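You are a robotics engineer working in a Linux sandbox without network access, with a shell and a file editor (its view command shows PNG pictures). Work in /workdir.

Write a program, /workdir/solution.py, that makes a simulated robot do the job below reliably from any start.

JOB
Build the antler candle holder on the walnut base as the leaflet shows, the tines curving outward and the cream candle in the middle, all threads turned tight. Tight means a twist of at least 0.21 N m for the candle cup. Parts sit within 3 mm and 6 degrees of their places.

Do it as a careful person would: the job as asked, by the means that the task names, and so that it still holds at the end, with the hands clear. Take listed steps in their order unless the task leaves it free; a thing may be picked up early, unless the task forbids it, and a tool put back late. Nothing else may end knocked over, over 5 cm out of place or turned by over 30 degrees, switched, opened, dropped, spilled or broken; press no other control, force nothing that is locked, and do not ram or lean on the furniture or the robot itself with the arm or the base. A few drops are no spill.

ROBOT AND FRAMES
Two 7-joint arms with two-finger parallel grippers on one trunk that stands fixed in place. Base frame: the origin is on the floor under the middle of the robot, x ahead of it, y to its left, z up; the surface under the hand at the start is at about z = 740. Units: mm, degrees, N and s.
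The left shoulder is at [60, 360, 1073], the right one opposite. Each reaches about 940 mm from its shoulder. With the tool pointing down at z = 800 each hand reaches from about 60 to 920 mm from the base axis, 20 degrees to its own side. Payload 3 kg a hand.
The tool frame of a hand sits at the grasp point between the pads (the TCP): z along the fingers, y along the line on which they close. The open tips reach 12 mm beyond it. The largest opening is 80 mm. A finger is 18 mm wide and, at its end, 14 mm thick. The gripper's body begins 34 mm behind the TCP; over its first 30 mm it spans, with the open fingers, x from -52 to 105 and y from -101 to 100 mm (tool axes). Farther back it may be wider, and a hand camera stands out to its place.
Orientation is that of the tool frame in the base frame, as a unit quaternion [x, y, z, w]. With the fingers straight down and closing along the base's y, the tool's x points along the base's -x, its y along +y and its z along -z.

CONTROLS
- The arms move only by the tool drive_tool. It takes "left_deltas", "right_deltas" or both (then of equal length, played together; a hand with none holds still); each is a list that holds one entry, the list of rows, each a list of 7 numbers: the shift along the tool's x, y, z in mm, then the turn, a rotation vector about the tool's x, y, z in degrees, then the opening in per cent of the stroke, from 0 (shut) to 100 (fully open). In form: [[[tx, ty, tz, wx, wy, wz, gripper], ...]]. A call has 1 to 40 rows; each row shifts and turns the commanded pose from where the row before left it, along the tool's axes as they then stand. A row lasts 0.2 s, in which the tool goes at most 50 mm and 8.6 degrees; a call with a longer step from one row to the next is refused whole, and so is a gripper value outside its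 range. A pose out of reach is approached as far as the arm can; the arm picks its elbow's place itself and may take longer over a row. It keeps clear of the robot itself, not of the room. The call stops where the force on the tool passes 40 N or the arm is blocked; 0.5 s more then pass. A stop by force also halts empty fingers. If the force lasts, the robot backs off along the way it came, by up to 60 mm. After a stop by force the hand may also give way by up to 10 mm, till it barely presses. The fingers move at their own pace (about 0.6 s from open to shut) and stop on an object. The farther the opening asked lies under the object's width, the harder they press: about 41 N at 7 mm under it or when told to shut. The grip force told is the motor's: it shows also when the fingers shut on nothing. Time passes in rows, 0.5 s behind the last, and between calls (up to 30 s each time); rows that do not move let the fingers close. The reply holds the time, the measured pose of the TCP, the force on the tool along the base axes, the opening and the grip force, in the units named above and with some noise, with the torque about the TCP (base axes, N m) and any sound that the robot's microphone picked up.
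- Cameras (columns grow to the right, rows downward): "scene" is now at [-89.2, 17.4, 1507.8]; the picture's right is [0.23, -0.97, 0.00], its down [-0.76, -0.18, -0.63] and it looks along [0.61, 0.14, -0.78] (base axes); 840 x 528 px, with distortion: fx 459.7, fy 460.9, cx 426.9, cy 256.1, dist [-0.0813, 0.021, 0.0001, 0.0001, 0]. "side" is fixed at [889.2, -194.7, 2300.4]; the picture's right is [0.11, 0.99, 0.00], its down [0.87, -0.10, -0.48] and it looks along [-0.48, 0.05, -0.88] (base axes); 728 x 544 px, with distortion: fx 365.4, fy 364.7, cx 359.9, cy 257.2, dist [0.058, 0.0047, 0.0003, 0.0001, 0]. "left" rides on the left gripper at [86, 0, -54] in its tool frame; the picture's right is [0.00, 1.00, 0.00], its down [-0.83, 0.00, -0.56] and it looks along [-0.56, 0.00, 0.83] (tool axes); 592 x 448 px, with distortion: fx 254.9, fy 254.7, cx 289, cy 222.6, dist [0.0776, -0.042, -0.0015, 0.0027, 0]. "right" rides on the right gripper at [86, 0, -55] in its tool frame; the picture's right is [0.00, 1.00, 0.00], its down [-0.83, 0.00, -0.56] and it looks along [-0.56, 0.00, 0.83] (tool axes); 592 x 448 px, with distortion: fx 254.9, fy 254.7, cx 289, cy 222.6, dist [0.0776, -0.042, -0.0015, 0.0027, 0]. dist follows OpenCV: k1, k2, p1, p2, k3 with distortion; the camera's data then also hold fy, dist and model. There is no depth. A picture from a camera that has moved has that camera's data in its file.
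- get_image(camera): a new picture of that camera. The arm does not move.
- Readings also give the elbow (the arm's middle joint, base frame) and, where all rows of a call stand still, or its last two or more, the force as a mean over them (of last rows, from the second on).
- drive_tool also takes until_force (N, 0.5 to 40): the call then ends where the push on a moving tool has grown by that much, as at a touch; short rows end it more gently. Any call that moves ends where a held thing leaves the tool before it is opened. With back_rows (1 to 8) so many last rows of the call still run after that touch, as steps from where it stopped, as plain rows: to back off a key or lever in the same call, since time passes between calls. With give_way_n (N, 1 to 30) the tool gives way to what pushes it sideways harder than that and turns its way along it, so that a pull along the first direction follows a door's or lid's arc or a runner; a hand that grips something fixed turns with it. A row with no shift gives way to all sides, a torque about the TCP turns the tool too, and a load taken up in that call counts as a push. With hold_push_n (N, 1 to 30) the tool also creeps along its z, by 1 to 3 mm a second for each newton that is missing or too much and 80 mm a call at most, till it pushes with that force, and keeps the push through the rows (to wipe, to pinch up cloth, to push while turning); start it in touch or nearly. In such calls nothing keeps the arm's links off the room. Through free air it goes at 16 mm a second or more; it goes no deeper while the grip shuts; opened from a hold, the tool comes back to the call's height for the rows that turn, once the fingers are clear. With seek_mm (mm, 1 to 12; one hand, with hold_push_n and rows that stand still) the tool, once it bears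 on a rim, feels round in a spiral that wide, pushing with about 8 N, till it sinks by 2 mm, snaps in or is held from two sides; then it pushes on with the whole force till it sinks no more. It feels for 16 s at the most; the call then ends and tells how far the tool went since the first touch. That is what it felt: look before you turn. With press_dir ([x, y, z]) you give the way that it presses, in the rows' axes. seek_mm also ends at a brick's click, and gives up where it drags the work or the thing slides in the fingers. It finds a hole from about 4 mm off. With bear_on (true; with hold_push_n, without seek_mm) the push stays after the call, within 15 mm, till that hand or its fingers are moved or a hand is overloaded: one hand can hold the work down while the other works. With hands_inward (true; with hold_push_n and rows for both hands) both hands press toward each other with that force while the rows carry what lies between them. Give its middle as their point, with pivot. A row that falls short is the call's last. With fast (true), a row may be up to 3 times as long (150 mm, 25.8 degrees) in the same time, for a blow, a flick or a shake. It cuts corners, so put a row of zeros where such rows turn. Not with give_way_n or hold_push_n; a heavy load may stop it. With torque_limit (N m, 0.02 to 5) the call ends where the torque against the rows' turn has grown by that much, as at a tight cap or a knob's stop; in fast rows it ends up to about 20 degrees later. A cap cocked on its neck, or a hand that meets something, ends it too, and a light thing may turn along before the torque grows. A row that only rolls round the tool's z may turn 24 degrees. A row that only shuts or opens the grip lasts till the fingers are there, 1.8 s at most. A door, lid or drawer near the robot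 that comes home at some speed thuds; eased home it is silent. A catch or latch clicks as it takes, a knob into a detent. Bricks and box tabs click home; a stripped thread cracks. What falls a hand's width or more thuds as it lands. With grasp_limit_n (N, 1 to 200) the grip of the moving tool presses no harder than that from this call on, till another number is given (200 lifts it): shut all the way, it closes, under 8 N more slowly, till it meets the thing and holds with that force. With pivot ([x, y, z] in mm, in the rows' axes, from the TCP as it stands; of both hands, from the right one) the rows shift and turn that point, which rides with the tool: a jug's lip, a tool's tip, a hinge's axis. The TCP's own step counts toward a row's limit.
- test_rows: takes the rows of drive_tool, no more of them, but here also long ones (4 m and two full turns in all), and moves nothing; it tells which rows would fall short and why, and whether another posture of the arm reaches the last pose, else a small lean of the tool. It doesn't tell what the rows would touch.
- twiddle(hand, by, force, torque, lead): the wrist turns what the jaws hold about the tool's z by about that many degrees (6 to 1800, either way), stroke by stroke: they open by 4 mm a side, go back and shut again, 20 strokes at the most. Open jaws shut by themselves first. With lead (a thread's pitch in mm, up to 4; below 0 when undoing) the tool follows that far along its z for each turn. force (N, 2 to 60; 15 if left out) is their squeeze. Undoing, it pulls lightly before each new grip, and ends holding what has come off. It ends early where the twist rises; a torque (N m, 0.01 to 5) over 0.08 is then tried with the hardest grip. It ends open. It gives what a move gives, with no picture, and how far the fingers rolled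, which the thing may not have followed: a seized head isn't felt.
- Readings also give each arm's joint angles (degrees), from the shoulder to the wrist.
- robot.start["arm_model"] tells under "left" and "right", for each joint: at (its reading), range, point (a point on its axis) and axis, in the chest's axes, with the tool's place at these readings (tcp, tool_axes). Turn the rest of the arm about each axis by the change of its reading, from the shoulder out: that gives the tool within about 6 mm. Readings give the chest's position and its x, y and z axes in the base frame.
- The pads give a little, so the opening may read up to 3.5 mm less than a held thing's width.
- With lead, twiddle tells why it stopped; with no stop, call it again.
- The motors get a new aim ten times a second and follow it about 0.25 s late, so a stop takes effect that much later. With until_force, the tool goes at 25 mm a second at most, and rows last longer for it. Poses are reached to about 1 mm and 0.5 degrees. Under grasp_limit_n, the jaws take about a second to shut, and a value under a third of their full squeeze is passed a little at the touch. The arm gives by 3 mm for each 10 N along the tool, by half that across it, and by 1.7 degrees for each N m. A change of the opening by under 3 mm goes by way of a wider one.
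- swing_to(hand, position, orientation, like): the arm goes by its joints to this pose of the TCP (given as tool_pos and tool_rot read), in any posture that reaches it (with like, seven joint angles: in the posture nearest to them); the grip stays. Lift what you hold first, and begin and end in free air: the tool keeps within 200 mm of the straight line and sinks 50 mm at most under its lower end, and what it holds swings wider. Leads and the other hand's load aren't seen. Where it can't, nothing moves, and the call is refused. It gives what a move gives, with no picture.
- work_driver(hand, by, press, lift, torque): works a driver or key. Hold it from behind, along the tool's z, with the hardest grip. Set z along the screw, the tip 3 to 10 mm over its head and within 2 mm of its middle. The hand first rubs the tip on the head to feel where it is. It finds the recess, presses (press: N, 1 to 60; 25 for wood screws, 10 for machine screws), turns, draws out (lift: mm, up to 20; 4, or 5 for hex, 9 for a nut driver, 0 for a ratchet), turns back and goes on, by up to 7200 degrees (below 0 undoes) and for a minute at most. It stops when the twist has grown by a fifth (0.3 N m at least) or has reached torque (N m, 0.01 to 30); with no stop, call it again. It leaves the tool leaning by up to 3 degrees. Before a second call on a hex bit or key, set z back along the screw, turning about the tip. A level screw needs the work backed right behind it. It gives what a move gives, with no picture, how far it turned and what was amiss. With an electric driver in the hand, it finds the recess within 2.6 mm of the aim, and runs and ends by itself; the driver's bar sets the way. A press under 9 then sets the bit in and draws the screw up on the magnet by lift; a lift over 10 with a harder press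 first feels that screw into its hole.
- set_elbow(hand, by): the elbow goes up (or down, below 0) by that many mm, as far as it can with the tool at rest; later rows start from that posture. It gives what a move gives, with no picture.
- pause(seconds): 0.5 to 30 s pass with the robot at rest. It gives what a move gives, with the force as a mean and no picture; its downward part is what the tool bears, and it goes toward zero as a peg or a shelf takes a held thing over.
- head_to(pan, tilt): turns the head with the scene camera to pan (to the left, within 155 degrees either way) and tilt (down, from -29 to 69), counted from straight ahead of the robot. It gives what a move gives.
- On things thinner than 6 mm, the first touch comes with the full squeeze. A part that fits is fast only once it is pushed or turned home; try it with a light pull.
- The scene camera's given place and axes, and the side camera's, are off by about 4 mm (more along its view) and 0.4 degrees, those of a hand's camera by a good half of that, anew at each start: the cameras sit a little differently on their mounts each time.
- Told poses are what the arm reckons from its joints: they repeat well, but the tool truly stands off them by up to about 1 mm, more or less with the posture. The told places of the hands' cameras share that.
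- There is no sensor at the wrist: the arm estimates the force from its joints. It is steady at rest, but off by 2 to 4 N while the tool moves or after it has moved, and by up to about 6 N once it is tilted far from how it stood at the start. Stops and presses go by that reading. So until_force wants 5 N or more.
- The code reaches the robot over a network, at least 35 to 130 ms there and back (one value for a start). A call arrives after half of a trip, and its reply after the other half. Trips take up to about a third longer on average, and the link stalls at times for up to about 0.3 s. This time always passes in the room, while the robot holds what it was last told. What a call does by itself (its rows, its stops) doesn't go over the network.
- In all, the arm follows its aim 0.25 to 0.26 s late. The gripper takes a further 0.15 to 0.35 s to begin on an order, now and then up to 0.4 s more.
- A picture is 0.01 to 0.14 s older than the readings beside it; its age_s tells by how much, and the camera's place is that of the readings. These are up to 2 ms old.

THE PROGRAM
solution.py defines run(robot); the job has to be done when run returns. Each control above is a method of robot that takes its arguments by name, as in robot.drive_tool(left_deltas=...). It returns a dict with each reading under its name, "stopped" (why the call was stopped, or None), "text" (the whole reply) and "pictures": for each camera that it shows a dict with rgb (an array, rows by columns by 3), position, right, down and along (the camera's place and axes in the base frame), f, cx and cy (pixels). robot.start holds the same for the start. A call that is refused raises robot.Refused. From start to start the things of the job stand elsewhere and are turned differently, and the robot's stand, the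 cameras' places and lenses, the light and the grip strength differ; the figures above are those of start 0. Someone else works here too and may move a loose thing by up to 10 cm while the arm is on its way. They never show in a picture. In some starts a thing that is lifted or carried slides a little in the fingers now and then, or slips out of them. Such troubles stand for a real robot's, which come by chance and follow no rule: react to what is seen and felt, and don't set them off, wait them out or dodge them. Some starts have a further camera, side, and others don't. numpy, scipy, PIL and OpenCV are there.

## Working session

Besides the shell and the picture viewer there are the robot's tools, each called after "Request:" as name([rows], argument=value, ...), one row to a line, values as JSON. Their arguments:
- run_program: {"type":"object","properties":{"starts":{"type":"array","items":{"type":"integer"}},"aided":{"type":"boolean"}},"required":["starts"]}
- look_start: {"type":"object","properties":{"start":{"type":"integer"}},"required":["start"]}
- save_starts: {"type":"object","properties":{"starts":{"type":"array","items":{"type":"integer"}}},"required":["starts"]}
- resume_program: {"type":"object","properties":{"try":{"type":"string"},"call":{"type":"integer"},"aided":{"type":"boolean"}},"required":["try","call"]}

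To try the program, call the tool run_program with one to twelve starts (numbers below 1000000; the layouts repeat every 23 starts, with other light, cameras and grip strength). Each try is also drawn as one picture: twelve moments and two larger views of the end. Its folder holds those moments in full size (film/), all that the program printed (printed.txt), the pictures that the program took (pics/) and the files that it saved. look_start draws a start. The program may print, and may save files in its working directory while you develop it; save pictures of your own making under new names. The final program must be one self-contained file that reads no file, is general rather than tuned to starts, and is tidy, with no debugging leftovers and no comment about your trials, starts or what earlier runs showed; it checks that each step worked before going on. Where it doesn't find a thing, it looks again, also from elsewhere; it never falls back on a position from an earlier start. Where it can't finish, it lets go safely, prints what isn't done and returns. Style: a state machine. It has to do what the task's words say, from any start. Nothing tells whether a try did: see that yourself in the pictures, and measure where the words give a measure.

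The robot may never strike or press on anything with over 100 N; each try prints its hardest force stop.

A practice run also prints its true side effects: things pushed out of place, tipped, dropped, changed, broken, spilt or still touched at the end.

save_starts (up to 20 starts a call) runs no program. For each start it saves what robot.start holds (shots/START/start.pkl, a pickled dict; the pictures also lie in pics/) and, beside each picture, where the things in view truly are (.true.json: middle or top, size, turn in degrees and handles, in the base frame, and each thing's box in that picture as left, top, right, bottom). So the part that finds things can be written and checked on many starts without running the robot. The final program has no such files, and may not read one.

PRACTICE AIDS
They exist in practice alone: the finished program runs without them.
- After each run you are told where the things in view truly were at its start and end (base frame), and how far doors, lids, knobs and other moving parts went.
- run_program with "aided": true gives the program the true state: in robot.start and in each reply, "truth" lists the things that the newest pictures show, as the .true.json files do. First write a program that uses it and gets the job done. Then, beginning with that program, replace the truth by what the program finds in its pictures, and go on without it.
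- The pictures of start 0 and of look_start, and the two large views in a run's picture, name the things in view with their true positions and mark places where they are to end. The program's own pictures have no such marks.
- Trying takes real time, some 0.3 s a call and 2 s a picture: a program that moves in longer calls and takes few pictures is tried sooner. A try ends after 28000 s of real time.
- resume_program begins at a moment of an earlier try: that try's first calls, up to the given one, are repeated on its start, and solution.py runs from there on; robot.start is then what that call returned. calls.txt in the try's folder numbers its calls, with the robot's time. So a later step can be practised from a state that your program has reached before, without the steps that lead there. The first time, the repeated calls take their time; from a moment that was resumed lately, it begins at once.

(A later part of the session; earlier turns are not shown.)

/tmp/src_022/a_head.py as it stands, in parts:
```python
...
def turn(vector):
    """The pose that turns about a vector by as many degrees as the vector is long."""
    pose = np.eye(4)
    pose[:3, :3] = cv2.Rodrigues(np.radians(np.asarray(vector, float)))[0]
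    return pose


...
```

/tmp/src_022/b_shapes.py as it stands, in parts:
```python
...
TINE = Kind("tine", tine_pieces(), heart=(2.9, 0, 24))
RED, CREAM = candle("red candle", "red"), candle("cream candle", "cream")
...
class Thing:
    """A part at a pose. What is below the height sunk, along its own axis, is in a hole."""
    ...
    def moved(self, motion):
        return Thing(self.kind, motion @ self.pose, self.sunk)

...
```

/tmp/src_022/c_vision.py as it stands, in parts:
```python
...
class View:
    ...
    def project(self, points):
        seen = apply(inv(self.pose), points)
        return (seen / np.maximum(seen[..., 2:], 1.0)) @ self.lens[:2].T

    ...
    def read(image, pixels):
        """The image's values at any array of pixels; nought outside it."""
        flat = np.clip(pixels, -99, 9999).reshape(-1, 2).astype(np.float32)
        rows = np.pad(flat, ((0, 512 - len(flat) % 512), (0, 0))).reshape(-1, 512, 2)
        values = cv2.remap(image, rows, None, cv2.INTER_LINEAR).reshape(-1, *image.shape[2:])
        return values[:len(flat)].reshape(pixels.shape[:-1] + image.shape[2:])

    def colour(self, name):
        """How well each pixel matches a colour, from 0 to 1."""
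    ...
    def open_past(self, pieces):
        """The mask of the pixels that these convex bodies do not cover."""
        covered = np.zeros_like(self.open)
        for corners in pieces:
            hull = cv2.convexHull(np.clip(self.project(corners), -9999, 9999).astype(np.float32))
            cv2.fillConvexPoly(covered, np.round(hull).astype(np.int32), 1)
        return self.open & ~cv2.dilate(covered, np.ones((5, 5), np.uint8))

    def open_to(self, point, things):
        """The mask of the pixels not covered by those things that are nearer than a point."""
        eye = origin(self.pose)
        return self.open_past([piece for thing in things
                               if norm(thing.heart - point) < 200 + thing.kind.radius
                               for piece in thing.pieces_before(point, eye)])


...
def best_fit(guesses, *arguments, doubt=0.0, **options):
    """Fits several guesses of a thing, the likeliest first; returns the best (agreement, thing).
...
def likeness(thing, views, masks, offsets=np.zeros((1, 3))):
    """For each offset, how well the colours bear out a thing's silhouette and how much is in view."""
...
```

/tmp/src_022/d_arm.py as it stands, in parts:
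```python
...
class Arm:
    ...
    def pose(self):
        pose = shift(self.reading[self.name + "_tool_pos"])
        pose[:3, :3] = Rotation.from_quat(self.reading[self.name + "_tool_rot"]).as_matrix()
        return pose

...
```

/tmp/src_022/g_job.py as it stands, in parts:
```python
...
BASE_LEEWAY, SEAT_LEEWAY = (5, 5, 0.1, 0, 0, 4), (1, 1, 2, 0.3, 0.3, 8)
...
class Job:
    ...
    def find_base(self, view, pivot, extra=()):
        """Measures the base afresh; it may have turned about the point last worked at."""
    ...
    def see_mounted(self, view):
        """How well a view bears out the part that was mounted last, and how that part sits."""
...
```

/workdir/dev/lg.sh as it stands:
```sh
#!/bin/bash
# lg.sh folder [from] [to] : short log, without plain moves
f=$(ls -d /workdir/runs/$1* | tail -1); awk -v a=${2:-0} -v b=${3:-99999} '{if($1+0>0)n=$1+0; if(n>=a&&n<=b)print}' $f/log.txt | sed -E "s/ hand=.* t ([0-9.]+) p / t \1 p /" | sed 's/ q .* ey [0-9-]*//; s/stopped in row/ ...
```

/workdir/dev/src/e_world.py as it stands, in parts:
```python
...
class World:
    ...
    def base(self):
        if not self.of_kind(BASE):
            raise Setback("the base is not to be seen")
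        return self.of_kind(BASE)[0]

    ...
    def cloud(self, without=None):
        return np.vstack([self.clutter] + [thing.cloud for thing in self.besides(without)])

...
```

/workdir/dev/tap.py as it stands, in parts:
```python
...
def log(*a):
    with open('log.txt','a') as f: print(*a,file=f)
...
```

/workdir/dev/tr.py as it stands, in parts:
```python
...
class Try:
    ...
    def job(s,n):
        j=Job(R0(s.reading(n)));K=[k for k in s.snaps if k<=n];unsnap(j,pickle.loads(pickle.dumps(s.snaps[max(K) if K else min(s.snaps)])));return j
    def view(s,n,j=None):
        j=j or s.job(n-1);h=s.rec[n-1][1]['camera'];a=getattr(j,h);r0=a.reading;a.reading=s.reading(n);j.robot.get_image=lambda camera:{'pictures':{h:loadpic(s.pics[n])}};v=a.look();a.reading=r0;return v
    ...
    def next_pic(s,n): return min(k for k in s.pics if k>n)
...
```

```bash
cd /workdir; for f in runs/02[12]_start*/log.txt; do awk '/^== /{s=$2} s=="check" && /best/{k=$2; for(i=1;i<=NF;i++) if($i ~ /^#/) print k,$(i+1)}' $f; done | sort -k1,1 -k2,2n | awk '{n[$1]++; if(n[$1]<=9) a[$1]=a[$1]" "$2} END{for(k in n) print k,n[k],a[k]}'; dev/lg.sh 022_start72 1372 1425 | grep -v 'torque_li\|hold_push' | cut -c1-130;  dev/lg.sh 022_start72 356 372 | cut -c1-130; dev/lg.sh 022_start71 72 79 all | cut -c1-150
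```

```text
pan 77  0.32 0.33 0.35 0.38 0.41 0.43 0.49 0.65 0.72
crown 41  0.27 0.29 0.34 0.35 0.35 0.35 0.36 0.37 0.38
red 42  0.93 0.93 0.94 0.94 0.94 0.94 0.95 0.95 0.95
cream 21  0.62 0.64 0.77 0.79 0.80 0.83 0.83 0.86 0.86
cup 71  0.24 0.25 0.62 0.62 0.63 0.63 0.64 0.64 0.65
tine 101  0.28 0.35 0.37 0.38 0.40 0.40 0.40 0.43 0.45
sleeve 82  0.25 0.40 0.44 0.45 0.45 0.45 0.46 0.47 0.48
== mount left 9 cup call 1372 real 5294
 best cup #0 0.92 moved [-2.1 0.3 1.5] turn [-0.1 0.8 0. ]
 fit base 0.74 at [653.9 96.5 778. ] moved [-2.3 -0.6 0. ] turn [-0. -0. 0.4]
== insert left 9 cup call 1375 real 5300
1376 l 5 until_for=7.0 t 1971.0 p [669.8 175.1 873.7] F [0 2 0] w 29.4 24 STOP 4 (left hand): force changed by as much as was aske
1378 l 5 until_for=8.0 t 1973.9 p [668.7 174.7 865.5] F [-1 2 0] w 29.4 24
== screw left 9 cup call 1378 real 5307
1413 l 1 grasp_lim=200 t 2038.8 p [668.4 175.2 858.4] F [-1 3 0] w 29.4 24
1417 l 1 grasp_lim=200 t 2046.2 p [668.9 173.8 858.1] F [-1 1 0] w 29.4 24
 fit base 0.75 at [654.2 97.1 778. ] moved [0.3 0.6 -0. ] turn [0. -0. -0.1]
 best cup #0 0.24 moved [-0.1 0.1 0.6] turn [0. -0. -0.]
 fit base 0.59 at [654.2 97.7 778. ] moved [0.1 0.6 -0. ] turn [0. -0. 0.7]
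 fit base 0.63 at [654.3 97.8 778. ] moved [-5.4 1.5 -0. ] turn [0. -0. -3.3]
 best cup #0 0.25 moved [-0.1 0.3 -0.6] turn [-0. -0. 0.1]
!! Setback('the cup is not in its seat')
== recover left 9 cup call 1425 real 5495
 chose cup [435.3 193.6 761. ] left MOUNT lean 0 open 46 skew 0 h 26
 locate cup 0.92 at [437.9 193. 761. ] moved [2.6 -0.6 0. ] turn [0. -0. 1.5]
362 l 9 until_for=9.0 t 645.5 p [438.1 193.3 766.1] F [-2 0 0] w 47.0 0
363 l 1 grasp_lim=200 t 647.1 p [438.1 193.3 766. ] F [-1 0 0] w 29.8 24
== mount left 9 cup call 364 real 1359
 best cup #0 0.91 moved [-1. 0.1 1.6] turn [-0.1 0.6 0. ]
 fit base 0.74 at [652.8 99.3 778. ] moved [1.7 -0. 0. ] turn [-0. -0. 0.]
== insert left 9 cup call 367 real 1373
368 l 5 until_for=7.0 t 657.0 p [667.6 177.7 863.1] F [1 0 0] w 29.4 24 STOP 5 (left hand): force changed by as much as was asked
370 l 5 until_for=8.0 t 659.9 p [667.7 177.6 863.1] F [-1 0 1] w 29.4 24 STOP 4 (left hand): force changed by as much as was asked
72 pic left
 locate sleeve 0.90 at [507.9 -140.1 760. ] moved [0.5 0.2 0. ] turn [-0. -0. 0.4]
73 l 4 t 137.7 p [507.8 -140.1 808.8] F [0 0 1] w 46.2 0
74 l 9 until_for=9.0 t 140.1 p [507.9 -140.1 765.2] F [-1 1 0] w 46.2 0
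75 l 1 grasp_lim=200 t 141.8 p [507.9 -140.1 765. ] F [-1 1 0] w 30.0 24
76 l 5 t 143.4 p [508.2 -140. 820.1] F [0 -1 -1] w 0.0 17
!! Setback('the sleeve slipped out of the fingers')
== recover left 14 sleeve call 76 real 333
== choose left 14 sleeve call 76 real 333
== survey left 14 sleeve call 76 real 333
77 l swi 0 t 144.5 p [508.2 -140.4 820. ] F [0 0 1] w 0.0 17 stopped (left hand): the held thing left the tool
!! Setback('stopped (left hand): the held thing left the tool
== recover left 14 sleeve call 77 real 335
== choose left 14 sleeve call 77 real 335
== survey left 14 sleeve call 77 real 335
78 l swi 0 t 147.4 p [439.9 375.1 1000. ] F [0 0 0] w 0.0 17
79 r swi 0 t 150.0 p [497.8 -286. 1035. ] F [1 0 0] w 80.1 0
```

```bash
cd /workdir/dev; cat > c1.py <<'E'
from tr import *
import collections
def fill(thing,view,others):
    own=view.open_to(thing.heart,others)&~view.open_past(thing.pieces)
    own=cv2.erode(own&1,np.ones((7,7),np.uint8))>0
    return view.colour(thing.kind.colour)[own].mean() if own.sum()>100 else np.nan
def fill(thing,view,others):
    px=view.project(thing.cloud[thing.kind.cloud[:,2]>thing.sunk]);seen=view.read(view.open_to(thing.heart,others),px)>0
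    return view.read(view.colour(thing.kind.colour),px)[seen].mean() if seen.sum()>30 else np.nan
R=collections.defaultdict(list)
for f in sys.argv[1:]:
    T=Try(os.path.basename(f))
    for l in open(T.f+'/log.txt'):
        if not l.startswith('== check'):continue
        c=int(l.split()[-3]);j=T.job(c);w=j.world;seat=j.seats[0];b=T.next_pic(c);a=max(k for k in T.pics if k<=c)
        part=Thing(seat.kind,seat.pose,seat.depth if seat.kind in(RED,CREAM) else 0.)
        try:
            va=T.view(a,j);held=j.left.held.moved(va.tool);j.find_base(va,w.base.heart,[held]);t=part.moved(w.base.pose)
            neg=fill(t,va,w.things+[held])
            j.left.held=None;vb=T.view(b,j);w.built.append(part);ag,seen=j.see_mounted(vb);w.built.pop();t=part.moved(w.base.pose)
            R[seat.kind.name].append((fill(t,vb,w.things),neg,ag,likeness(t,[vb],[vb.open_to(t.heart,w.things)])[0][0]))
        except Exception as e: print(f,c,repr(e))
for k,v in R.items():
    v=np.array(v);print(k,len(v),'pos',np.sort(v[:,0])[:5],'neg',-np.sort(-v[:,1])[:5],'like',np.sort(v[:,3])[:3],'ag',np.sort(v[:,2])[:3])
E
(python c1.py ../runs/021_start* > /tmp/c1a.txt &); python c1.py ../runs/022_start*; cat /tmp/c1a.txt
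```

```text
../runs/022_start86 634 Setback('the base is not where it was')
crown 12 pos [0.83 0.85 0.85 0.88 0.88] neg [0.41 0.24 0.24 0.23 0.21] like [0.51 0.58 0.6 ] ag [0.36 0.42 0.45]
sleeve 36 pos [0.57 0.65 0.65 0.65 0.66] neg [0.62 0.61 0.6  0.57 0.56] like [0.32 0.36 0.36] ag [0.39 0.46 0.46]
pan 36 pos [0.84 0.84 0.87 0.87 0.87] neg [0.07 0.05 0.04 0.04 0.02] like [0.85 0.9  0.91] ag [0.35 0.38 0.64]
cup 35 pos [0.94 0.96 0.96 0.96 0.96] neg [0.99 0.98 0.95 0.95 0.95] like [0.31 0.42 0.43] ag [0.26 0.63 0.63]
tine 44 pos [0.7  0.74 0.75 0.76 0.81] neg [0.77 0.72 0.71 0.64 0.62] like [0.56 0.6  0.6 ] ag [0.4  0.45 0.46]
red candle 22 pos [0.82 0.83 0.83 0.83 0.84] neg [0. 0. 0. 0. 0.] like [0.96 0.96 0.96] ag [0.94 0.94 0.94]
cream candle 11 pos [0.85 0.89 0.9  0.91 0.92] neg [0.04 0.04 0.02 0.01 0.01] like [0.9  0.92 0.97] ag [0.77 0.8  0.83]
../runs/021_start61 607 Setback('the base is not where it was')
crown 12 pos [0.82 0.83 0.83 0.84 0.85] neg [0.62 0.55 0.47 0.46 0.33] like [0.53 0.55 0.56] ag [0.27 0.36 0.37]
sleeve 36 pos [0.57 0.58 0.61 0.61 0.61] neg [0.64 0.63 0.63 0.61 0.6 ] like [0.34 0.34 0.35] ag [0.47 0.48 0.49]
pan 36 pos [0.84 0.85 0.86 0.86 0.87] neg [0.11 0.1  0.05 0.04 0.03] like [0.92 0.92 0.92] ag [0.41 0.43 0.72]
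cup 35 pos [0.95 0.96 0.96 0.96 0.97] neg [0.97 0.97 0.96 0.96 0.96] like [0.47 0.5  0.5 ] ag [0.62 0.63 0.63]
tine 45 pos [0.66 0.67 0.73 0.73 0.73] neg [0.75 0.71 0.62 0.62 0.54] like [0.29 0.33 0.54] ag [0.37 0.4  0.46]
red candle 20 pos [0.79 0.81 0.83 0.84 0.85] neg [0.07 0.   0.   0.   0.  ] like [0.94 0.97 0.98] ag [0.93 0.93 0.94]
cream candle 10 pos [0.88 0.9  0.94 0.95 0.95] neg [0.03 0.02 0.01 0.01 0.  ] like [0.85 0.86 0.87] ag [0.62 0.64 0.79]
```

```bash
cd /workdir/dev; python - <<'E'
s=open('c1.py').read()
s=s.replace("neg=fill(t,va,w.things+[held])","neg=conf(t,va,w.things+[held])").replace("R[seat.kind.name].append((fill(t,vb,w.things),","R[seat.kind.name].append((conf(t,vb,w.things),")
s=s.replace("R=collections","""def conf(t,v,others):
    place=t.pose.copy();yaws=(0,8,-8,16,-16,26,-26) if t.kind is TINE else [0]
    ag,t=best_fit([Thing(t.kind,place@turn(y*Z),t.sunk) for y in yaws],[v],SEAT_LEEWAY,others,frame=place)
    return (ag+likeness(t,[v],[v.open_to(t.heart,others)])[0][0])/2
R=collections""").replace(",'like',np.sort(v[:,3])[:3],'ag',np.sort(v[:,2])[:3]","")
open('c2.py','w').write(s)
E
(python c2.py ../runs/021_start* > /tmp/c1a.txt &); python c2.py ../runs/022_start*; sleep 8; cat /tmp/c1a.txt; cd ..; for f in runs/02[12]_start*/log.txt; do awk -v f=${f:5:11} '/^== /{s=$2;k=$5;c=$(NF-2)} /fit base/{if(!p)m=0; if($3>m)m=$3; p=1; next} {if(p)print m,f,s,k,c; p=0}' $f; done | sort -n | head -14
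```

```text
../runs/022_start86 634 Setback('the base is not where it was')
crown 12 pos [0.46 0.5  0.54 0.55 0.55] neg [0.15 0.14 0.11 0.09 0.06]
sleeve 36 pos [0.36 0.41 0.42 0.43 0.47] neg [0.24 0.24 0.24 0.24 0.22]
pan 36 pos [0.64 0.69 0.78 0.85 0.89] neg [ 0.01  0.01  0.01 -0.   -0.02]
cup 35 pos [0.27 0.55 0.55 0.56 0.56] neg [0.19 0.19 0.16 0.15 0.15]
tine 44 pos [0.48 0.54 0.55 0.56 0.57] neg [0.17 0.15 0.15 0.14 0.13]
red candle 22 pos [0.95 0.95 0.96 0.96 0.96] neg [0.12 0.12 0.12 0.1  0.1 ]
cream candle 11 pos [0.82 0.85 0.91 0.91 0.92] neg [0.11 0.11 0.1  0.1  0.08]
../runs/021_start61 607 Setback('the base is not where it was')
crown 12 pos [0.41 0.47 0.47 0.5  0.51] neg [0.21 0.19 0.16 0.15 0.14]
sleeve 36 pos [0.41 0.41 0.43 0.44 0.49] neg [0.28 0.26 0.24 0.24 0.23]
pan 36 pos [0.7  0.7  0.86 0.89 0.89] neg [ 0.03  0.03  0.02 -0.01 -0.02]
cup 35 pos [0.55 0.56 0.58 0.59 0.6 ] neg [0.18 0.18 0.18 0.18 0.18]
tine 45 pos [0.46 0.55 0.57 0.58 0.59] neg [0.25 0.17 0.13 0.12 0.12]
red candle 20 pos [0.94 0.95 0.96 0.96 0.96] neg [0.13 0.13 0.13 0.13 0.12]
cream candle 10 pos [0.73 0.77 0.83 0.92 0.94] neg [0.12 0.11 0.1  0.1  0.1 ]
0.50 022_start74 check sleeve 71
0.51 021_start66 check red 761
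0.51 022_start74 check sleeve 71
0.52 022_start74 check cream 772
0.53 021_start66 mount cream 772
0.53 022_start74 check red 733
0.54 022_start79 check red 634
0.56 022_start83 insert cream 639
0.57 021_start66 check red 745
0.57 022_start74 check tine 638
0.57 022_start74 insert red 728
0.57 022_start74 insert sleeve 66
0.58 021_start57 check tine 493
0.58 021_start66 check sleeve 116
```

```bash
cd /workdir; wc -l dev/src/*; cat dev/mk.sh; cat dev/ed.py
```

```text
   118 dev/src/a_head.py
   121 dev/src/b_shapes.py
   304 dev/src/c_vision.py
   464 dev/src/d_arm.py
   244 dev/src/e_world.py
   331 dev/src/f_plan.py
   585 dev/src/g_job.py
  2167 total
#!/bin/bash
cd /workdir; cat dev/src/*.py > solution.py
if [ $# -gt 0 ]; then cat dev/tap.py >> solution.py; for f in "$@"; do cat dev/t_$f.py >> solution.py; done; fi
python -c "import ast;ast.parse(open('solution.py').read())" && wc -l solution.py
import glob
def sub(f,a,b):
    f=glob.glob('/workdir/dev/src/'+f+'*')[0] if len(f)==1 else f
    s=open(f).read();assert s.count(a)==1,(f,a,s.count(a));open(f,'w').write(s.replace(a,b))
def span(f,a,z,b):
    """replace from the text a up to (not including) the text z"""
    f=glob.glob('/workdir/dev/src/'+f+'*')[0] if len(f)==1 else f
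    s=open(f).read();assert s.count(a)==1,(f,a,s.count(a));i=s.index(a);j=s.index(z,i+1) if z else len(s);open(f,'w').write(s[:i]+b+s[j:])
```

```bash
cd /workdir; cat dev/src/g_job.py | head -420
```

```text
# ----------------------------------------------------------------------------- the job

ATTEMPTS_A_STEP = 25
BASE_LEEWAY, SEAT_LEEWAY = (5, 5, 0.1, 0, 0, 4), (1, 1, 2, 0.3, 0.3, 8)
MOST_ASKEW = 3.8
# Where to try for the hole, along and across the jaws, when a part lands on its rim.
POKES = sorted(itertools.product((0, -2, 2, -4, 4, -6, 6), (0, 1.5, -1.5, 3, -3)),
               key=lambda poke: np.hypot(poke[0] / 1.8, poke[1] - 0.4))[:27]
THREAD_PITCH, THREAD_LENGTH = 1.25, 5.6
STROKE = 216.0
FULL_TWIST, PROOF_TWIST = 0.34, 0.24


class State(enum.Enum):
    WAKE = enum.auto()
    SURVEY = enum.auto()
    CHOOSE = enum.auto()
    SEEK = enum.auto()
    NUDGE = enum.auto()
    PICK = enum.auto()
    SET_DOWN = enum.auto()
    HAND_OVER = enum.auto()
    MOUNT = enum.auto()
    INSERT = enum.auto()
    SCREW = enum.auto()
    CHECK = enum.auto()
    STRAIGHTEN = enum.auto()
    RECOVER = enum.auto()
    FINISH = enum.auto()
    END = enum.auto()


DETOURS = {State.MOUNT: 0, State.HAND_OVER: 5, State.SET_DOWN: 20, State.NUDGE: 20}


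class Job:
    """The state machine. Each state is the method of its name, which returns the next state."""

    def __init__(self, robot):
        self.robot = robot
        self.left, self.right = Arm(robot, "left"), Arm(robot, "right")
        self.world = World()
        self.seats = leaflet_steps()
        self.arm = self.grasp = self.purpose = self.target = None
        self.views, self.failed_poses = [], []
        self.to_inspect = {}
        self.attempts_left = ATTEMPTS_A_STEP

    def run(self):
        state = State.WAKE
        while state is not State.END:
            try:
                state = getattr(self, state.name.lower())()
            except (Setback, self.robot.Refused) as trouble:
                print(f"{state.name}: {trouble}")
                self.attempts_left -= 1
                state = State.END if state is State.FINISH else State.RECOVER

    # ------------------------------------------------------------------------- moving

    def other(self, arm):
        return self.right if arm is self.left else self.left

    def parking(self, arm):
        if arm is self.left:
            return shift((440, self.world.edge - 170, TABLE + 260)) @ DOWN
        return shift((390, -520, TABLE + 280)) @ DOWN

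    def obstacles(self, arm, without=None, other_pose=None):
        """What an arm has to avoid, with the other hand where it is or at a given pose."""
        other = self.other(arm)
        pose = other.pose if other_pose is None else other_pose
        limbs = [centre + radius * BALL for centre, radius in zip(other.posture(pose).limbs, LIMB_RADII)]
        hand = apply(pose, hand_cloud(round(other.width)))
        return Obstacles(arm, np.vstack([self.world.cloud(without), hand, *limbs]), self.world.walls)

    def alone(self, arm, without=None):
        """What an arm has to avoid once the other one is parked."""
        return self.obstacles(arm, without, self.parking(self.other(arm)))

    def travel(self, arm, goal, opening=None):
        """Takes an arm to a pose. Empty jaws are narrowed before the way, or widened after it."""
        if opening is not None and opening < arm.opening:
            arm.jaws(opening)
        obstacles, way = self.obstacles(arm), inv(arm.aim) @ goal
        if not (norm(origin(way)) < 90 and norm(turn_of(way)) < 20 and obstacles.straight_is_free(arm.aim, goal, 5)):
            route = obstacles.route(goal, 18) or obstacles.route(goal, 7)
            if route is None:
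                raise Setback(f"the {arm.name} arm has no free way")
            out, into, joints = route
            if not np.allclose(out[-1], arm.aim):
                arm.go(*out[1:])
            if joints is None:
                arm.go(into[0])
            else:
                arm.swing(into[0], joints)
            for corner in into[1:-1]:
                arm.go(corner)
        if norm(origin(arm.aim) - origin(goal)) + angle(arm.aim[:3, 0], goal[:3, 0]) > 3:
            arm.go(goal)
        if opening is not None and opening > arm.opening:
            arm.jaws(opening)

    def park(self, arm):
        if norm(origin(arm.pose) - origin(self.parking(arm))) > 15:
            self.travel(arm, self.parking(arm))

    def park_both(self):
        for arm in sorted((self.left, self.right), key=lambda arm: -norm(origin(arm.pose - self.parking(arm)))):
            self.park(arm)

    # ------------------------------------------------------------------------- looking

    def sweep(self):
        """Takes both cameras over the table and returns each arm's snapshots."""
        edge = self.world.edge
        tour = [(overhead(430, edge - 410), overhead(430, edge - 830)),
                (overhead(680, edge - 410), overhead(680, edge - 830)),
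                (overhead(680, edge - 170), overhead(680, edge - 620)),
                (overhead(780, edge - 45, -90), overhead(430, edge - 620)),
                (overhead(520, edge - 45, -90),)]
        snapshots = {self.left: [], self.right: []}
        for stop in tour:
            goals = dict(zip(snapshots, stop))
            for arm, goal in goals.items():
                while arm.strain(goal) > 6 and goal[0, 3] > 400:
                    goal[0, 3] -= 10
            if stop is tour[0] and self.world.standing:
                for arm in (self.right, self.left):
                    self.travel(arm, goals[arm], OPEN)
            else:
                go_together({arm: [goal] for arm, goal in goals.items()})
            for arm in goals:
                snapshots[arm].append(arm.snapshot())
        return snapshots

    def take_in(self, views, ways):
        """Brings what is known of the table up to date with views of all of it."""
        self.views, self.to_inspect = views, {}
        self.world.update(views, ways)

    def close_views(self, arm, point, count):
        """Yields views of a place, each from another side, with the arm going from one to the next."""
        self.park(self.other(arm))
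        obstacles, eyes = self.obstacles(arm), []
        poses = [facing(point, distance, yaw, lean) for distance in (210, 270)
                 for yaw in range(0, 360, 30) for lean in (15, -10)]

        def cost(pose):
            sameness = sum(max(0, 120 - norm(origin(pose @ CAMERA_MOUNT) - eye)) for eye in eyes)
            return norm(origin(pose) - point) / 30 + norm(turn_of(inv(arm.pose) @ pose)) / 40 + sameness / 10

        for _ in range(count):
            pose, _ = cheapest([(cost(pose), pose) for pose in poses], lambda pose: obstacles.cost([(pose, OPEN)]))
            if pose is None:
                return
            self.travel(arm, pose, OPEN)
            eyes.append(origin(pose @ CAMERA_MOUNT))
            yield arm.look()

    def look_for(self, kind, point, arm):
        """Looks at a place from close by; tells whether a part of this kind was found there."""
        views = []
        for view in self.close_views(arm, point, 3):
            views.append(view)
            if self.world.find_missing(kind, views, fallen_rests if len(views) < 3 else odd_rests, point):
                return True
        return False

    def find_base(self, view, pivot, extra=()):
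        """Measures the base afresh; it may have turned about the point last worked at."""
        base, trials = self.world.base, []
        for yaw in (0, 4, -4, 8, -8, 13, -13, 19, -19):
            trial = base.moved(about(pivot, turn(yaw * Z)))
            others = ([t for t in self.world.standing if t is not base] + list(extra)
                      + [part.moved(trial.pose) for part in self.world.built])
            trials.append((fit(trial, [view], BASE_LEEWAY, others, reach=10.0), trial))
            if trials[-1][0] > 0.6:
                break
        agreement, trial = max(trials, key=lambda pair: pair[0])
        if agreement < 0.42:
            raise Setback("the base is not where it was")
        base.pose = shift((TABLE - trial.pose[2, 3]) * Z) @ trial.pose

    def see_mounted(self, view):
        """How well a view bears out the part that was mounted last, and how that part sits."""
        world, part = self.world, self.world.built[-1]
        self.find_base(view, origin(world.base.pose @ part.pose))
        place = world.base.pose @ part.pose
        others = [thing for thing in world.things if not np.allclose(thing.pose, place)]
        yaws = (0, 8, -8, 16, -16, 26, -26) if part.kind is TINE else [0]
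        return best_fit([Thing(part.kind, place @ turn(yaw * Z), part.sunk) for yaw in yaws],
                        [view], SEAT_LEEWAY, others, frame=place)

    def gauge(self, arm, view):
        """Sees whether the held part has slid in the fingers, and by how much."""
        if abs(arm.width - arm.held_width) > 5:
            raise Setback(f"the {arm.held.kind.name} has turned in the fingers")
        expected = arm.held.moved(view.tool)
        slides = [expected.moved(shift(slide * Z)) for slide in (0, -6, 6, -12)]
        agreement, part = best_fit(slides, [view], (1, 1, 3, 0.5, 0.5, 0), frame=view.tool, reach=7.0, doubt=0.15)
        if agreement > 0.4 and norm(part.heart - expected.heart) > 3:
            arm.held = part.moved(inv(view.tool))

    # ------------------------------------------------------------------------- choosing

    def distrust(self, grasp):
        """The extra cost of a grasp that is like those that went wrong."""
        return 8 * sum(np.allclose(grasp.pose, pose, atol=(0.3, 0.3, 0.3, 15)) for pose in self.failed_poses)

    def best_mounting(self, held, opening):
        """The best pose of the left tool for putting a held part in the next seat, and its cost."""
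        seat, obstacles = self.seats[0], self.alone(self.left)
        return cheapest(mounting_poses(seat, self.world.base, held),
                        lambda pose: obstacles.cost(mounting_stations(seat, held, pose, opening)))

    def best_of(self, ways):
        """The best (arm, purpose, grasp) and its cost, of ways given as (arm, purpose, grasps)."""
        obstacles, room = functools.cache(self.alone), functools.cache(self.world.room)

        def cost(option):
            arm, purpose, grasp = option
            if arm.strain(grasp.pose) == np.inf or (total := grasp.flaw) == np.inf:
                return np.inf
            total += obstacles(arm, grasp.thing).cost(grasp.stations) + self.distrust(grasp)
            if total < np.inf and purpose is State.MOUNT and grasp.thing.kind is TINE:
                total += self.best_mounting(Thing(TINE, inv(grasp.hold)), grasp.opening)[1]
            if total < np.inf and purpose is State.SET_DOWN and grasp.play == TIGHT_PLAY:
                before, after = (room(grasp.thing)(t.cloud).min() for t in (grasp.thing, grasp.squared(grasp.pose)))
                total += max(0, min(before, 0) - after)
            return total

        return cheapest([(own + DETOURS[purpose], (arm, purpose, grasp))
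                         for arm, purpose, grasps in ways for own, grasp in grasps], cost)

    def arms_near(self, thing):
        return [arm for arm in (self.left, self.right) if norm(thing.heart - arm.shoulder) < 980]

    def relays(self, things, cramped):
        """The ways to take one of these things in order to set it down elsewhere."""
        for thing in things:
            grasps = [*plain_grasps(thing), *(cramped_grasps(thing, self.world) if cramped else ())]
            yield from ((arm, State.SET_DOWN, grasps) for arm in self.arms_near(thing))

    def ways_to(self, things):
        """Yields the ways to get one of these things on its way: the simple ones, then last resorts."""
        ways = [(self.left, State.MOUNT, list(mounting_grasps(thing))) for thing in things]
        ways += [(self.right, State.HAND_OVER, offering_grasps(thing)) for thing in things]
        yield [*ways, *self.relays(things, cramped=False)], DETOURS[State.SET_DOWN] + 14
        ways += self.relays(things, cramped=True)
        yield ways, DETOURS[State.SET_DOWN] + 20
        for thing in things:
            for push in nudges(thing, self.world):
                yield [(arm, State.NUDGE, push) for arm in self.arms_near(thing)], np.inf
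        yield ways, np.inf
        for thing in things:
            neighbours = [other for other in self.world.standing if other.kind in GRIP_HEIGHTS
                          and other not in things and norm(other.heart - thing.heart) < 230]
            for other in sorted(neighbours, key=lambda other: norm(other.heart - thing.heart) - 2 * other.heart[2]):
                yield self.relays([other], cramped=True), np.inf

    def best_place(self, arm):
        """The grasp with which to leave the held part on the table, so that it can go on from there."""
        held = arm.held
        taker, next_grasps = ((self.right, offering_grasps) if held.kind is TINE
                              else (self.left, mounting_grasps))
        rests = list(resting_poses(held))
        handy = np.array([450, self.world.edge - 540, TABLE])
        own, takers = self.alone(arm), self.alone(taker)
        spots = [(0.02 * norm(spot - handy) + 0.15 * max(0, 90 - room), spot)
                 for spot, room in self.world.free_spots(55 if held.kind is TINE else 45)]
        options = [(cost + unrest + norm(turn_of(inv(arm.load.pose) @ rest.pose)) / 60,
                    Grasp(rest.moved(shift(spot * (1, 1, 0))), inv(held.pose), arm.width))
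                   for cost, spot in sorted(spots, key=lambda pair: pair[0])[:200:8] for unrest, rest in rests]

        def cost(grasp):
            total = own.cost(grasp.stations) + self.distrust(grasp)
            if total < np.inf:
                total += min(30, cheapest(next_grasps(grasp.thing), lambda take: takers.cost(take.stations), 3)[1])
            return total

        return cheapest(options, cost, 12)[0]

    def best_meeting(self):
        """Where the right hand holds its tine out, and the grasp with which the left one takes it."""
        takes = [(cost + self.best_mounting(Thing(TINE, inv(grasp.hold)), grasp.opening)[1], grasp)
                 for cost, grasp in tine_takes(self.right.held)]
        offers = [shift(place) @ turn(yaw * Z) @ turn(-tilt * Y) @ DOWN
                  for place in box((480, 560, 640), (-120, -40, 40), TABLE + np.array([130, 190, 250]))
                  for yaw in (90, 65, 45) for tilt in (60, 45)]
        tine, rights = self.right.held.pose, self.alone(self.right)

        def cost(option):
            offer, take = option
            total = rights.cost([(offer, 40), (offer @ shift(-70 * Z), 40)])
            if total < np.inf:
                stations = [(offer @ tine @ take.hold @ shift(-back * Z), take.opening) for back in (0, 25, LOOK_BACK)]
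                total += self.obstacles(self.left, other_pose=offer).cost(stations)
            return total

        return cheapest([(own + 0.01 * norm(origin(offer) - origin(self.right.pose)) + self.right.strain(offer)
                          + self.left.strain(offer @ tine @ take.hold), (offer, take))
                         for offer in offers for own, take in takes], cost, 20)[0]

    # ------------------------------------------------------------------------- the states

    def wake(self):
        """Finds the table's limits, calibrates the cameras and takes the first look round."""
        first = self.left.snapshot()
        self.left.calibrate([first])
        self.world.chart([self.left.develop(first)])
        views = []
        for arm, snapshots in self.sweep().items():
            arm.calibrate(snapshots)
            views += [arm.develop(snapshot) for snapshot in snapshots]
        self.world.chart(views)
        self.take_in(views, usual_rests)
        return State.CHOOSE

    def survey(self):
        """Looks over the whole table again."""
        self.park_both()
        views = [arm.develop(snapshot) for arm, snapshots in self.sweep().items() for snapshot in snapshots]
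        self.take_in(views, fallen_rests)
        return State.CHOOSE

    def choose(self):
        """Decides which part is taken next, by which arm and how."""
        if not self.seats or self.attempts_left <= 0:
            return State.FINISH
        if not self.views:
            return State.SURVEY
        self.attempts_left -= 1
        for ways, most in self.ways_to(self.world.of_kind(self.seats[0].kind)):
            choice, cost = self.best_of(ways)
            if cost < most:
                self.arm, self.purpose, self.grasp = choice
                return State.NUDGE if self.purpose is State.NUDGE else State.PICK
        return State.SEEK

    def seek(self):
        """Takes a close look where a part seems out of reach, or where a missing one may be."""
        world, kind = self.world, self.seats[0].kind
        if kind not in self.to_inspect:
            suspects = [thing for confidence, thing in world.suspects(kind, self.views, odd_rests)
                        if confidence > 0.25 and world.is_new(thing)]
            self.to_inspect[kind] = suspects[:2] + world.of_kind(kind) + suspects[2:]
        if self.to_inspect[kind]:
            thing, *later = self.to_inspect[kind]
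            self.to_inspect[kind] = [other for other in later if norm(other.heart - thing.heart) > 45]
            world.standing = [other for other in world.standing if other is not thing]
            self.look_for(kind, thing.heart, self.left if thing.heart[1] > 0 else self.right)
            return State.CHOOSE
        self.attempts_left -= 3
        raise Setback(f"no {kind.name} is to be had")

    def reach_for(self, grasp, confidence):
        """Looks at the chosen part from close by and feels the fingers down to it."""
        arm, thing = self.arm, grasp.thing
        self.failed_poses.append(grasp.pose)
        self.park(self.other(arm))
        self.travel(arm, shift(grasp.back) @ grasp.pose, max(grasp.opening, 30.0))
        if locate(thing, [arm.look()], FLAT_LEEWAY, self.world.besides(thing)) < confidence:
            self.world.standing.remove(thing)
            raise Setback(f"the {thing.kind.name} is not where it was")
        arm.opening = grasp.opening
        arm.go(shift(0.8 * grasp.back) @ grasp.pose)
        if arm.feel(origin(grasp.pose) - origin(arm.pose), force=9.0, pace=5.0) > 4:
            raise Setback(f"the fingers met something on the way to the {thing.kind.name}")

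    def nudge(self):
        """Pushes a part that can't be gripped where it is to where there is more room."""
        arm, nudge, kind = self.arm, self.grasp, self.grasp.thing.kind
        self.reach_for(nudge, confidence=0.35)
        self.world.standing.remove(nudge.thing)
        arm.feel(nudge.way, force=9.0, pace=5.0)
        arm.go(shift(nudge.back - 3 * unit(nudge.way)) @ arm.aim)
        if not self.look_for(kind, nudge.thing.heart + 0.7 * nudge.way, arm):
            raise Setback(f"the {kind.name} is not where it was pushed")
        return State.CHOOSE

    def pick(self):
        """Grips the chosen part and lifts it. In a tight spot that may jog others, so a survey follows."""
        arm, grasp = self.arm, self.grasp
        cramped = grasp.play == TIGHT_PLAY
        self.reach_for(grasp, confidence=0.45)
        arm.grip(grasp.squared(arm.pose), grasp.width, gently=cramped)
        if cramped:
            self.views = []
        self.world.standing.remove(grasp.thing)
        lift = [shift((CANDLE_DEPTH + 4) * Z) @ arm.aim] if grasp.thing.sunk > -np.inf else []
        arm.go(*lift, shift(grasp.back) @ arm.aim)
        self.failed_poses.pop()
        return self.purpose

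    def set_down(self):
        """Leaves the held part on a free place of the table."""
        arm = self.left if self.left.held else self.right
        kind, grasp = arm.held.kind, self.best_place(arm)
        if grasp is None:
            raise Setback(f"there is no free place for the {kind.name}")
        self.failed_poses.append(grasp.pose)
        self.park(self.other(arm))
        self.travel(arm, shift((80 if kind is TINE else 50) * Z) @ grasp.pose)
        arm.feel(origin(grasp.pose - arm.pose) - Z, force=6.0, pace=3.0)
        arm.let_go(min(OPEN, grasp.opening))
        arm.go(shift(grasp.back) @ arm.aim)
        self.failed_poses.pop()
        if not self.look_for(kind, grasp.thing.heart, arm):
            raise Setback(f"the {kind.name} is not where it was left")
        return State.CHOOSE

    def hand_over(self):
        """The right hand holds its tine up and the left one takes it by the tip."""
        left, right = self.left, self.right
        meeting = self.best_meeting()
        if meeting is None:
            raise Setback("the hands have no room to meet")
```

```bash
cd /workdir; sed -n 420,590p dev/src/g_job.py
```

```text
            raise Setback("the hands have no room to meet")
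        offer, take = meeting
        self.travel(right, offer)
        tine = right.load
        fingers = [apply(right.pose, piece) for piece in hand_pieces(right.width)[1:]]
        obstacles, views = self.obstacles(left), []
        ready = tine.pose @ take.hold @ shift(-LOOK_BACK * Z)
        aside, _ = cheapest([(0.1 * abs(abs(spin) - 90) + 5 * pose[:3, 0] @ -offer[:3, 2], pose)
                             for spin in (90, -90, 60, -60) for pose in [ready @ turn(spin * Z)]],
                            lambda pose: obstacles.cost([(pose, OPEN)]))
        for pose in ([] if aside is None else [aside]) + [ready]:
            self.travel(left, pose, OPEN)
            view = left.look()
            eye = origin(view.pose)
            view.open = view.open_past([p for p in fingers if norm(p.mean(0) - eye) < norm(origin(offer) - eye)])
            views.insert(0, view)
        slips = ([shift(slide * X) for slide in (0, 5, -5, 10)] + [turn(pivot * Y) for pivot in (-10, 10, -25, -45)]
                 + [turn(roll * X) for roll in (30, -30, 60, -60, 90, -90)])
        agreement, seen = best_fit([right.held.moved(right.pose @ slip) for slip in slips], views,
                                   (3, 3, 3, 0.5, 3, 2), frame=right.pose, reach=8.0, slack=0.4)
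        if agreement < 0.22:
            raise Setback("the tine has shifted in the right hand")
        if norm(seen.cloud - tine.cloud, axis=1).max() > 12:
            right.held = seen.moved(inv(right.pose))
            raise Setback("the tine has turned in the right hand")
        goal = seen.pose @ take.hold
        left.jaws(take.opening)
        left.settle(goal @ shift(-40 * Z))
        if left.feel(origin(goal) - origin(left.pose), force=9.0, pace=5.0) > 3:
            raise Setback("the left hand met something on the way to the tine")
        left.grip(seen, take.width)
        right.let_go(40)
        right.go(right.aim @ shift(-70 * Z))
        return State.MOUNT

    def mount(self):
        """Takes the held part over its seat and measures both."""
        arm, seat = self.left, self.seats[0]
        self.park(self.right)
        goal, _ = self.best_mounting(arm.held, min(OPEN, arm.width + 14))
        if goal is None:
            raise Setback(f"the seat of the {seat.kind.name} is out of reach")
        place = inv(self.world.base.pose) @ goal @ arm.held.pose
        self.travel(arm, shift((seat.depth + 25) * Z) @ goal)
        view = arm.look()
        self.gauge(arm, view)
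        self.find_base(view, self.world.base.heart, [arm.load])
        self.target = self.world.base.pose @ place
        return State.INSERT

    def insert(self):
        """Feels the held part into its seat, trying round about if it lands on the rim."""
        arm, seat, target = self.left, self.seats[0], self.target
        stop = THREAD_LENGTH if seat.kind is CUP else drop_height(seat, arm.held)
        force, pace = (6.0, 1.5) if seat.kind is TINE else (8.0, 3.0)
        axes = unit(arm.pose[:2, :2].T) * np.copysign(1, arm.pose[:3, 1] @ target[:3, 1])

        def entered():
            return seat.depth - (arm.load.pose - target)[2, 3]

        if arm.feel(origin(target - arm.load.pose) + (seat.depth + 6) * Z) > 2:
            arm.note_slide(-entered())
        for poke in POKES:
            arm.settle(shift((*poke @ axes, seat.depth + 5)) @ target @ inv(arm.held.pose))
            arm.feel((stop - seat.depth - 8) * Z, force, pace)
            if entered() > np.clip(0.6 * (seat.depth - stop), 3, 10):
                break
            arm.note_slide(max(0, -entered() - 1.5))
            arm.go(shift((max(0, entered()) + 4) * Z) @ arm.aim)
        else:
            raise Setback(f"the {seat.kind.name} does not find its seat")
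        if seat.kind is CUP:
            return State.SCREW
        if seat.kind is not CROWN:
            arm.feel((entered() - seat.depth - 8) * Z, force=18.0, pace=3.0)
            if not -min(8, 0.45 * seat.depth) < entered() - seat.depth < 6:
                raise Setback(f"the {seat.kind.name} does not go home")
        arm.let_go(min(OPEN, arm.width + 14))
        return State.CHECK

    def screw(self):
        """Runs the cup down with a light grip, which slips at the bottom, and then tightens it."""
        arm = self.left
        opening = arm.width + 11
        arm.let_go(opening)
        first = arm.roll_range.mean() - STROKE / 2
        arm.roll_by(first - arm.roll)
        for stroke in range(1, 14):
            arm.jaws(0.0, grasp_limit_n=LIGHT_GRIP)
            if abs(arm.width - CUP.width) > 4:
                raise Setback("the cup is not on its stud")
            arm.roll_by(STROKE, lead=THREAD_PITCH)
            arm.jaws(opening)
            if stroke * STROKE < 360 * THREAD_LENGTH / THREAD_PITCH + 90:
                arm.roll_by(-STROKE)
                continue
            arm.roll_by(-STROKE / 2)
            arm.tighten(FULL_TWIST)
            if arm.tighten(PROOF_TWIST):
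                return State.CHECK
            arm.roll_by(first - arm.roll, lead=3 * THREAD_PITCH)
        raise Setback("the cup does not come tight")

    def check(self):
        """Backs off and sees that the part is in its seat."""
        arm, world, seat = self.left, self.world, self.seats[0]
        last_hold = arm.aim
        arm.go(last_hold @ shift(-45 * Z))
        world.built.append(Thing(seat.kind, seat.pose, seat.depth if seat.kind in (RED, CREAM) else 0.0))
        try:
            agreement, seen = self.see_mounted(arm.look())
            if agreement < 0.5:
                for view in self.close_views(arm, seen.heart, 1):
                    agreement, seen = max((agreement, seen), self.see_mounted(view), key=lambda pair: pair[0])
        finally:
            part = world.built.pop()
        if agreement < 0.3:
            raise Setback(f"the {seat.kind.name} is not in its seat")
        place = world.base.pose @ seat.pose
        askew = heading((inv(place) @ seen.pose)[:3, 0])
        if seat.kind is TINE and abs(askew) > MOST_ASKEW and self.attempts_left > 0:
            self.grasp = Grasp(Thing(TINE, place @ turn(askew * Z)), inv(place) @ last_hold, arm.held_width, 14)
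            return State.STRAIGHTEN
        world.built.append(part)
        self.seats.pop(0)
        self.attempts_left = ATTEMPTS_A_STEP
        return State.CHOOSE

    def straighten(self):
        """Turns a tine in its hole till it curves straight outward."""
        arm, grasp = self.left, self.grasp
        self.attempts_left -= 4
        self.travel(arm, grasp.pose @ shift(-70 * Z), grasp.opening)
        arm.settle(grasp.pose @ shift(-45 * Z))
        arm.feel(origin(grasp.pose - arm.pose))
        arm.grip(grasp.thing, grasp.width)
        arm.go(self.world.base.pose @ self.seats[0].pose @ grasp.hold)
        arm.let_go(grasp.opening)
        return State.CHECK

    def recover(self):
        """Gets the hands clear and empty after a setback; the table is then looked over afresh."""
        if self.attempts_left < -3:
            return State.FINISH
        self.views = []
        for arm in sorted((self.left, self.right), key=lambda arm: arm.way_out is None):
            if arm.way_out is not None:
                arm.go(shift(arm.way_out - origin(arm.aim)) @ arm.aim)
            here, above = (self.obstacles(arm).gap(shift(up * Z) @ arm.aim, arm.width, True) for up in (0, 45))
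            if above > here + 1:
                arm.go(shift(45 * Z) @ arm.aim)
        return State.SET_DOWN if self.left.held or self.right.held else State.CHOOSE

    def finish(self):
        """Tells what is not done, lowers what is still held and takes the hands clear."""
        print("Not done: " + ", ".join(seat.kind.name for seat in self.seats) if self.seats else "All done.")
        for arm in (self.right, self.left):
            if arm.held:
                arm.feel((TABLE - arm.pose[2, 3]) * Z)
                arm.let_go(min(OPEN, arm.width + 20))
        self.park_both()
        return State.END


def run(robot):
    Job(robot).run()
```

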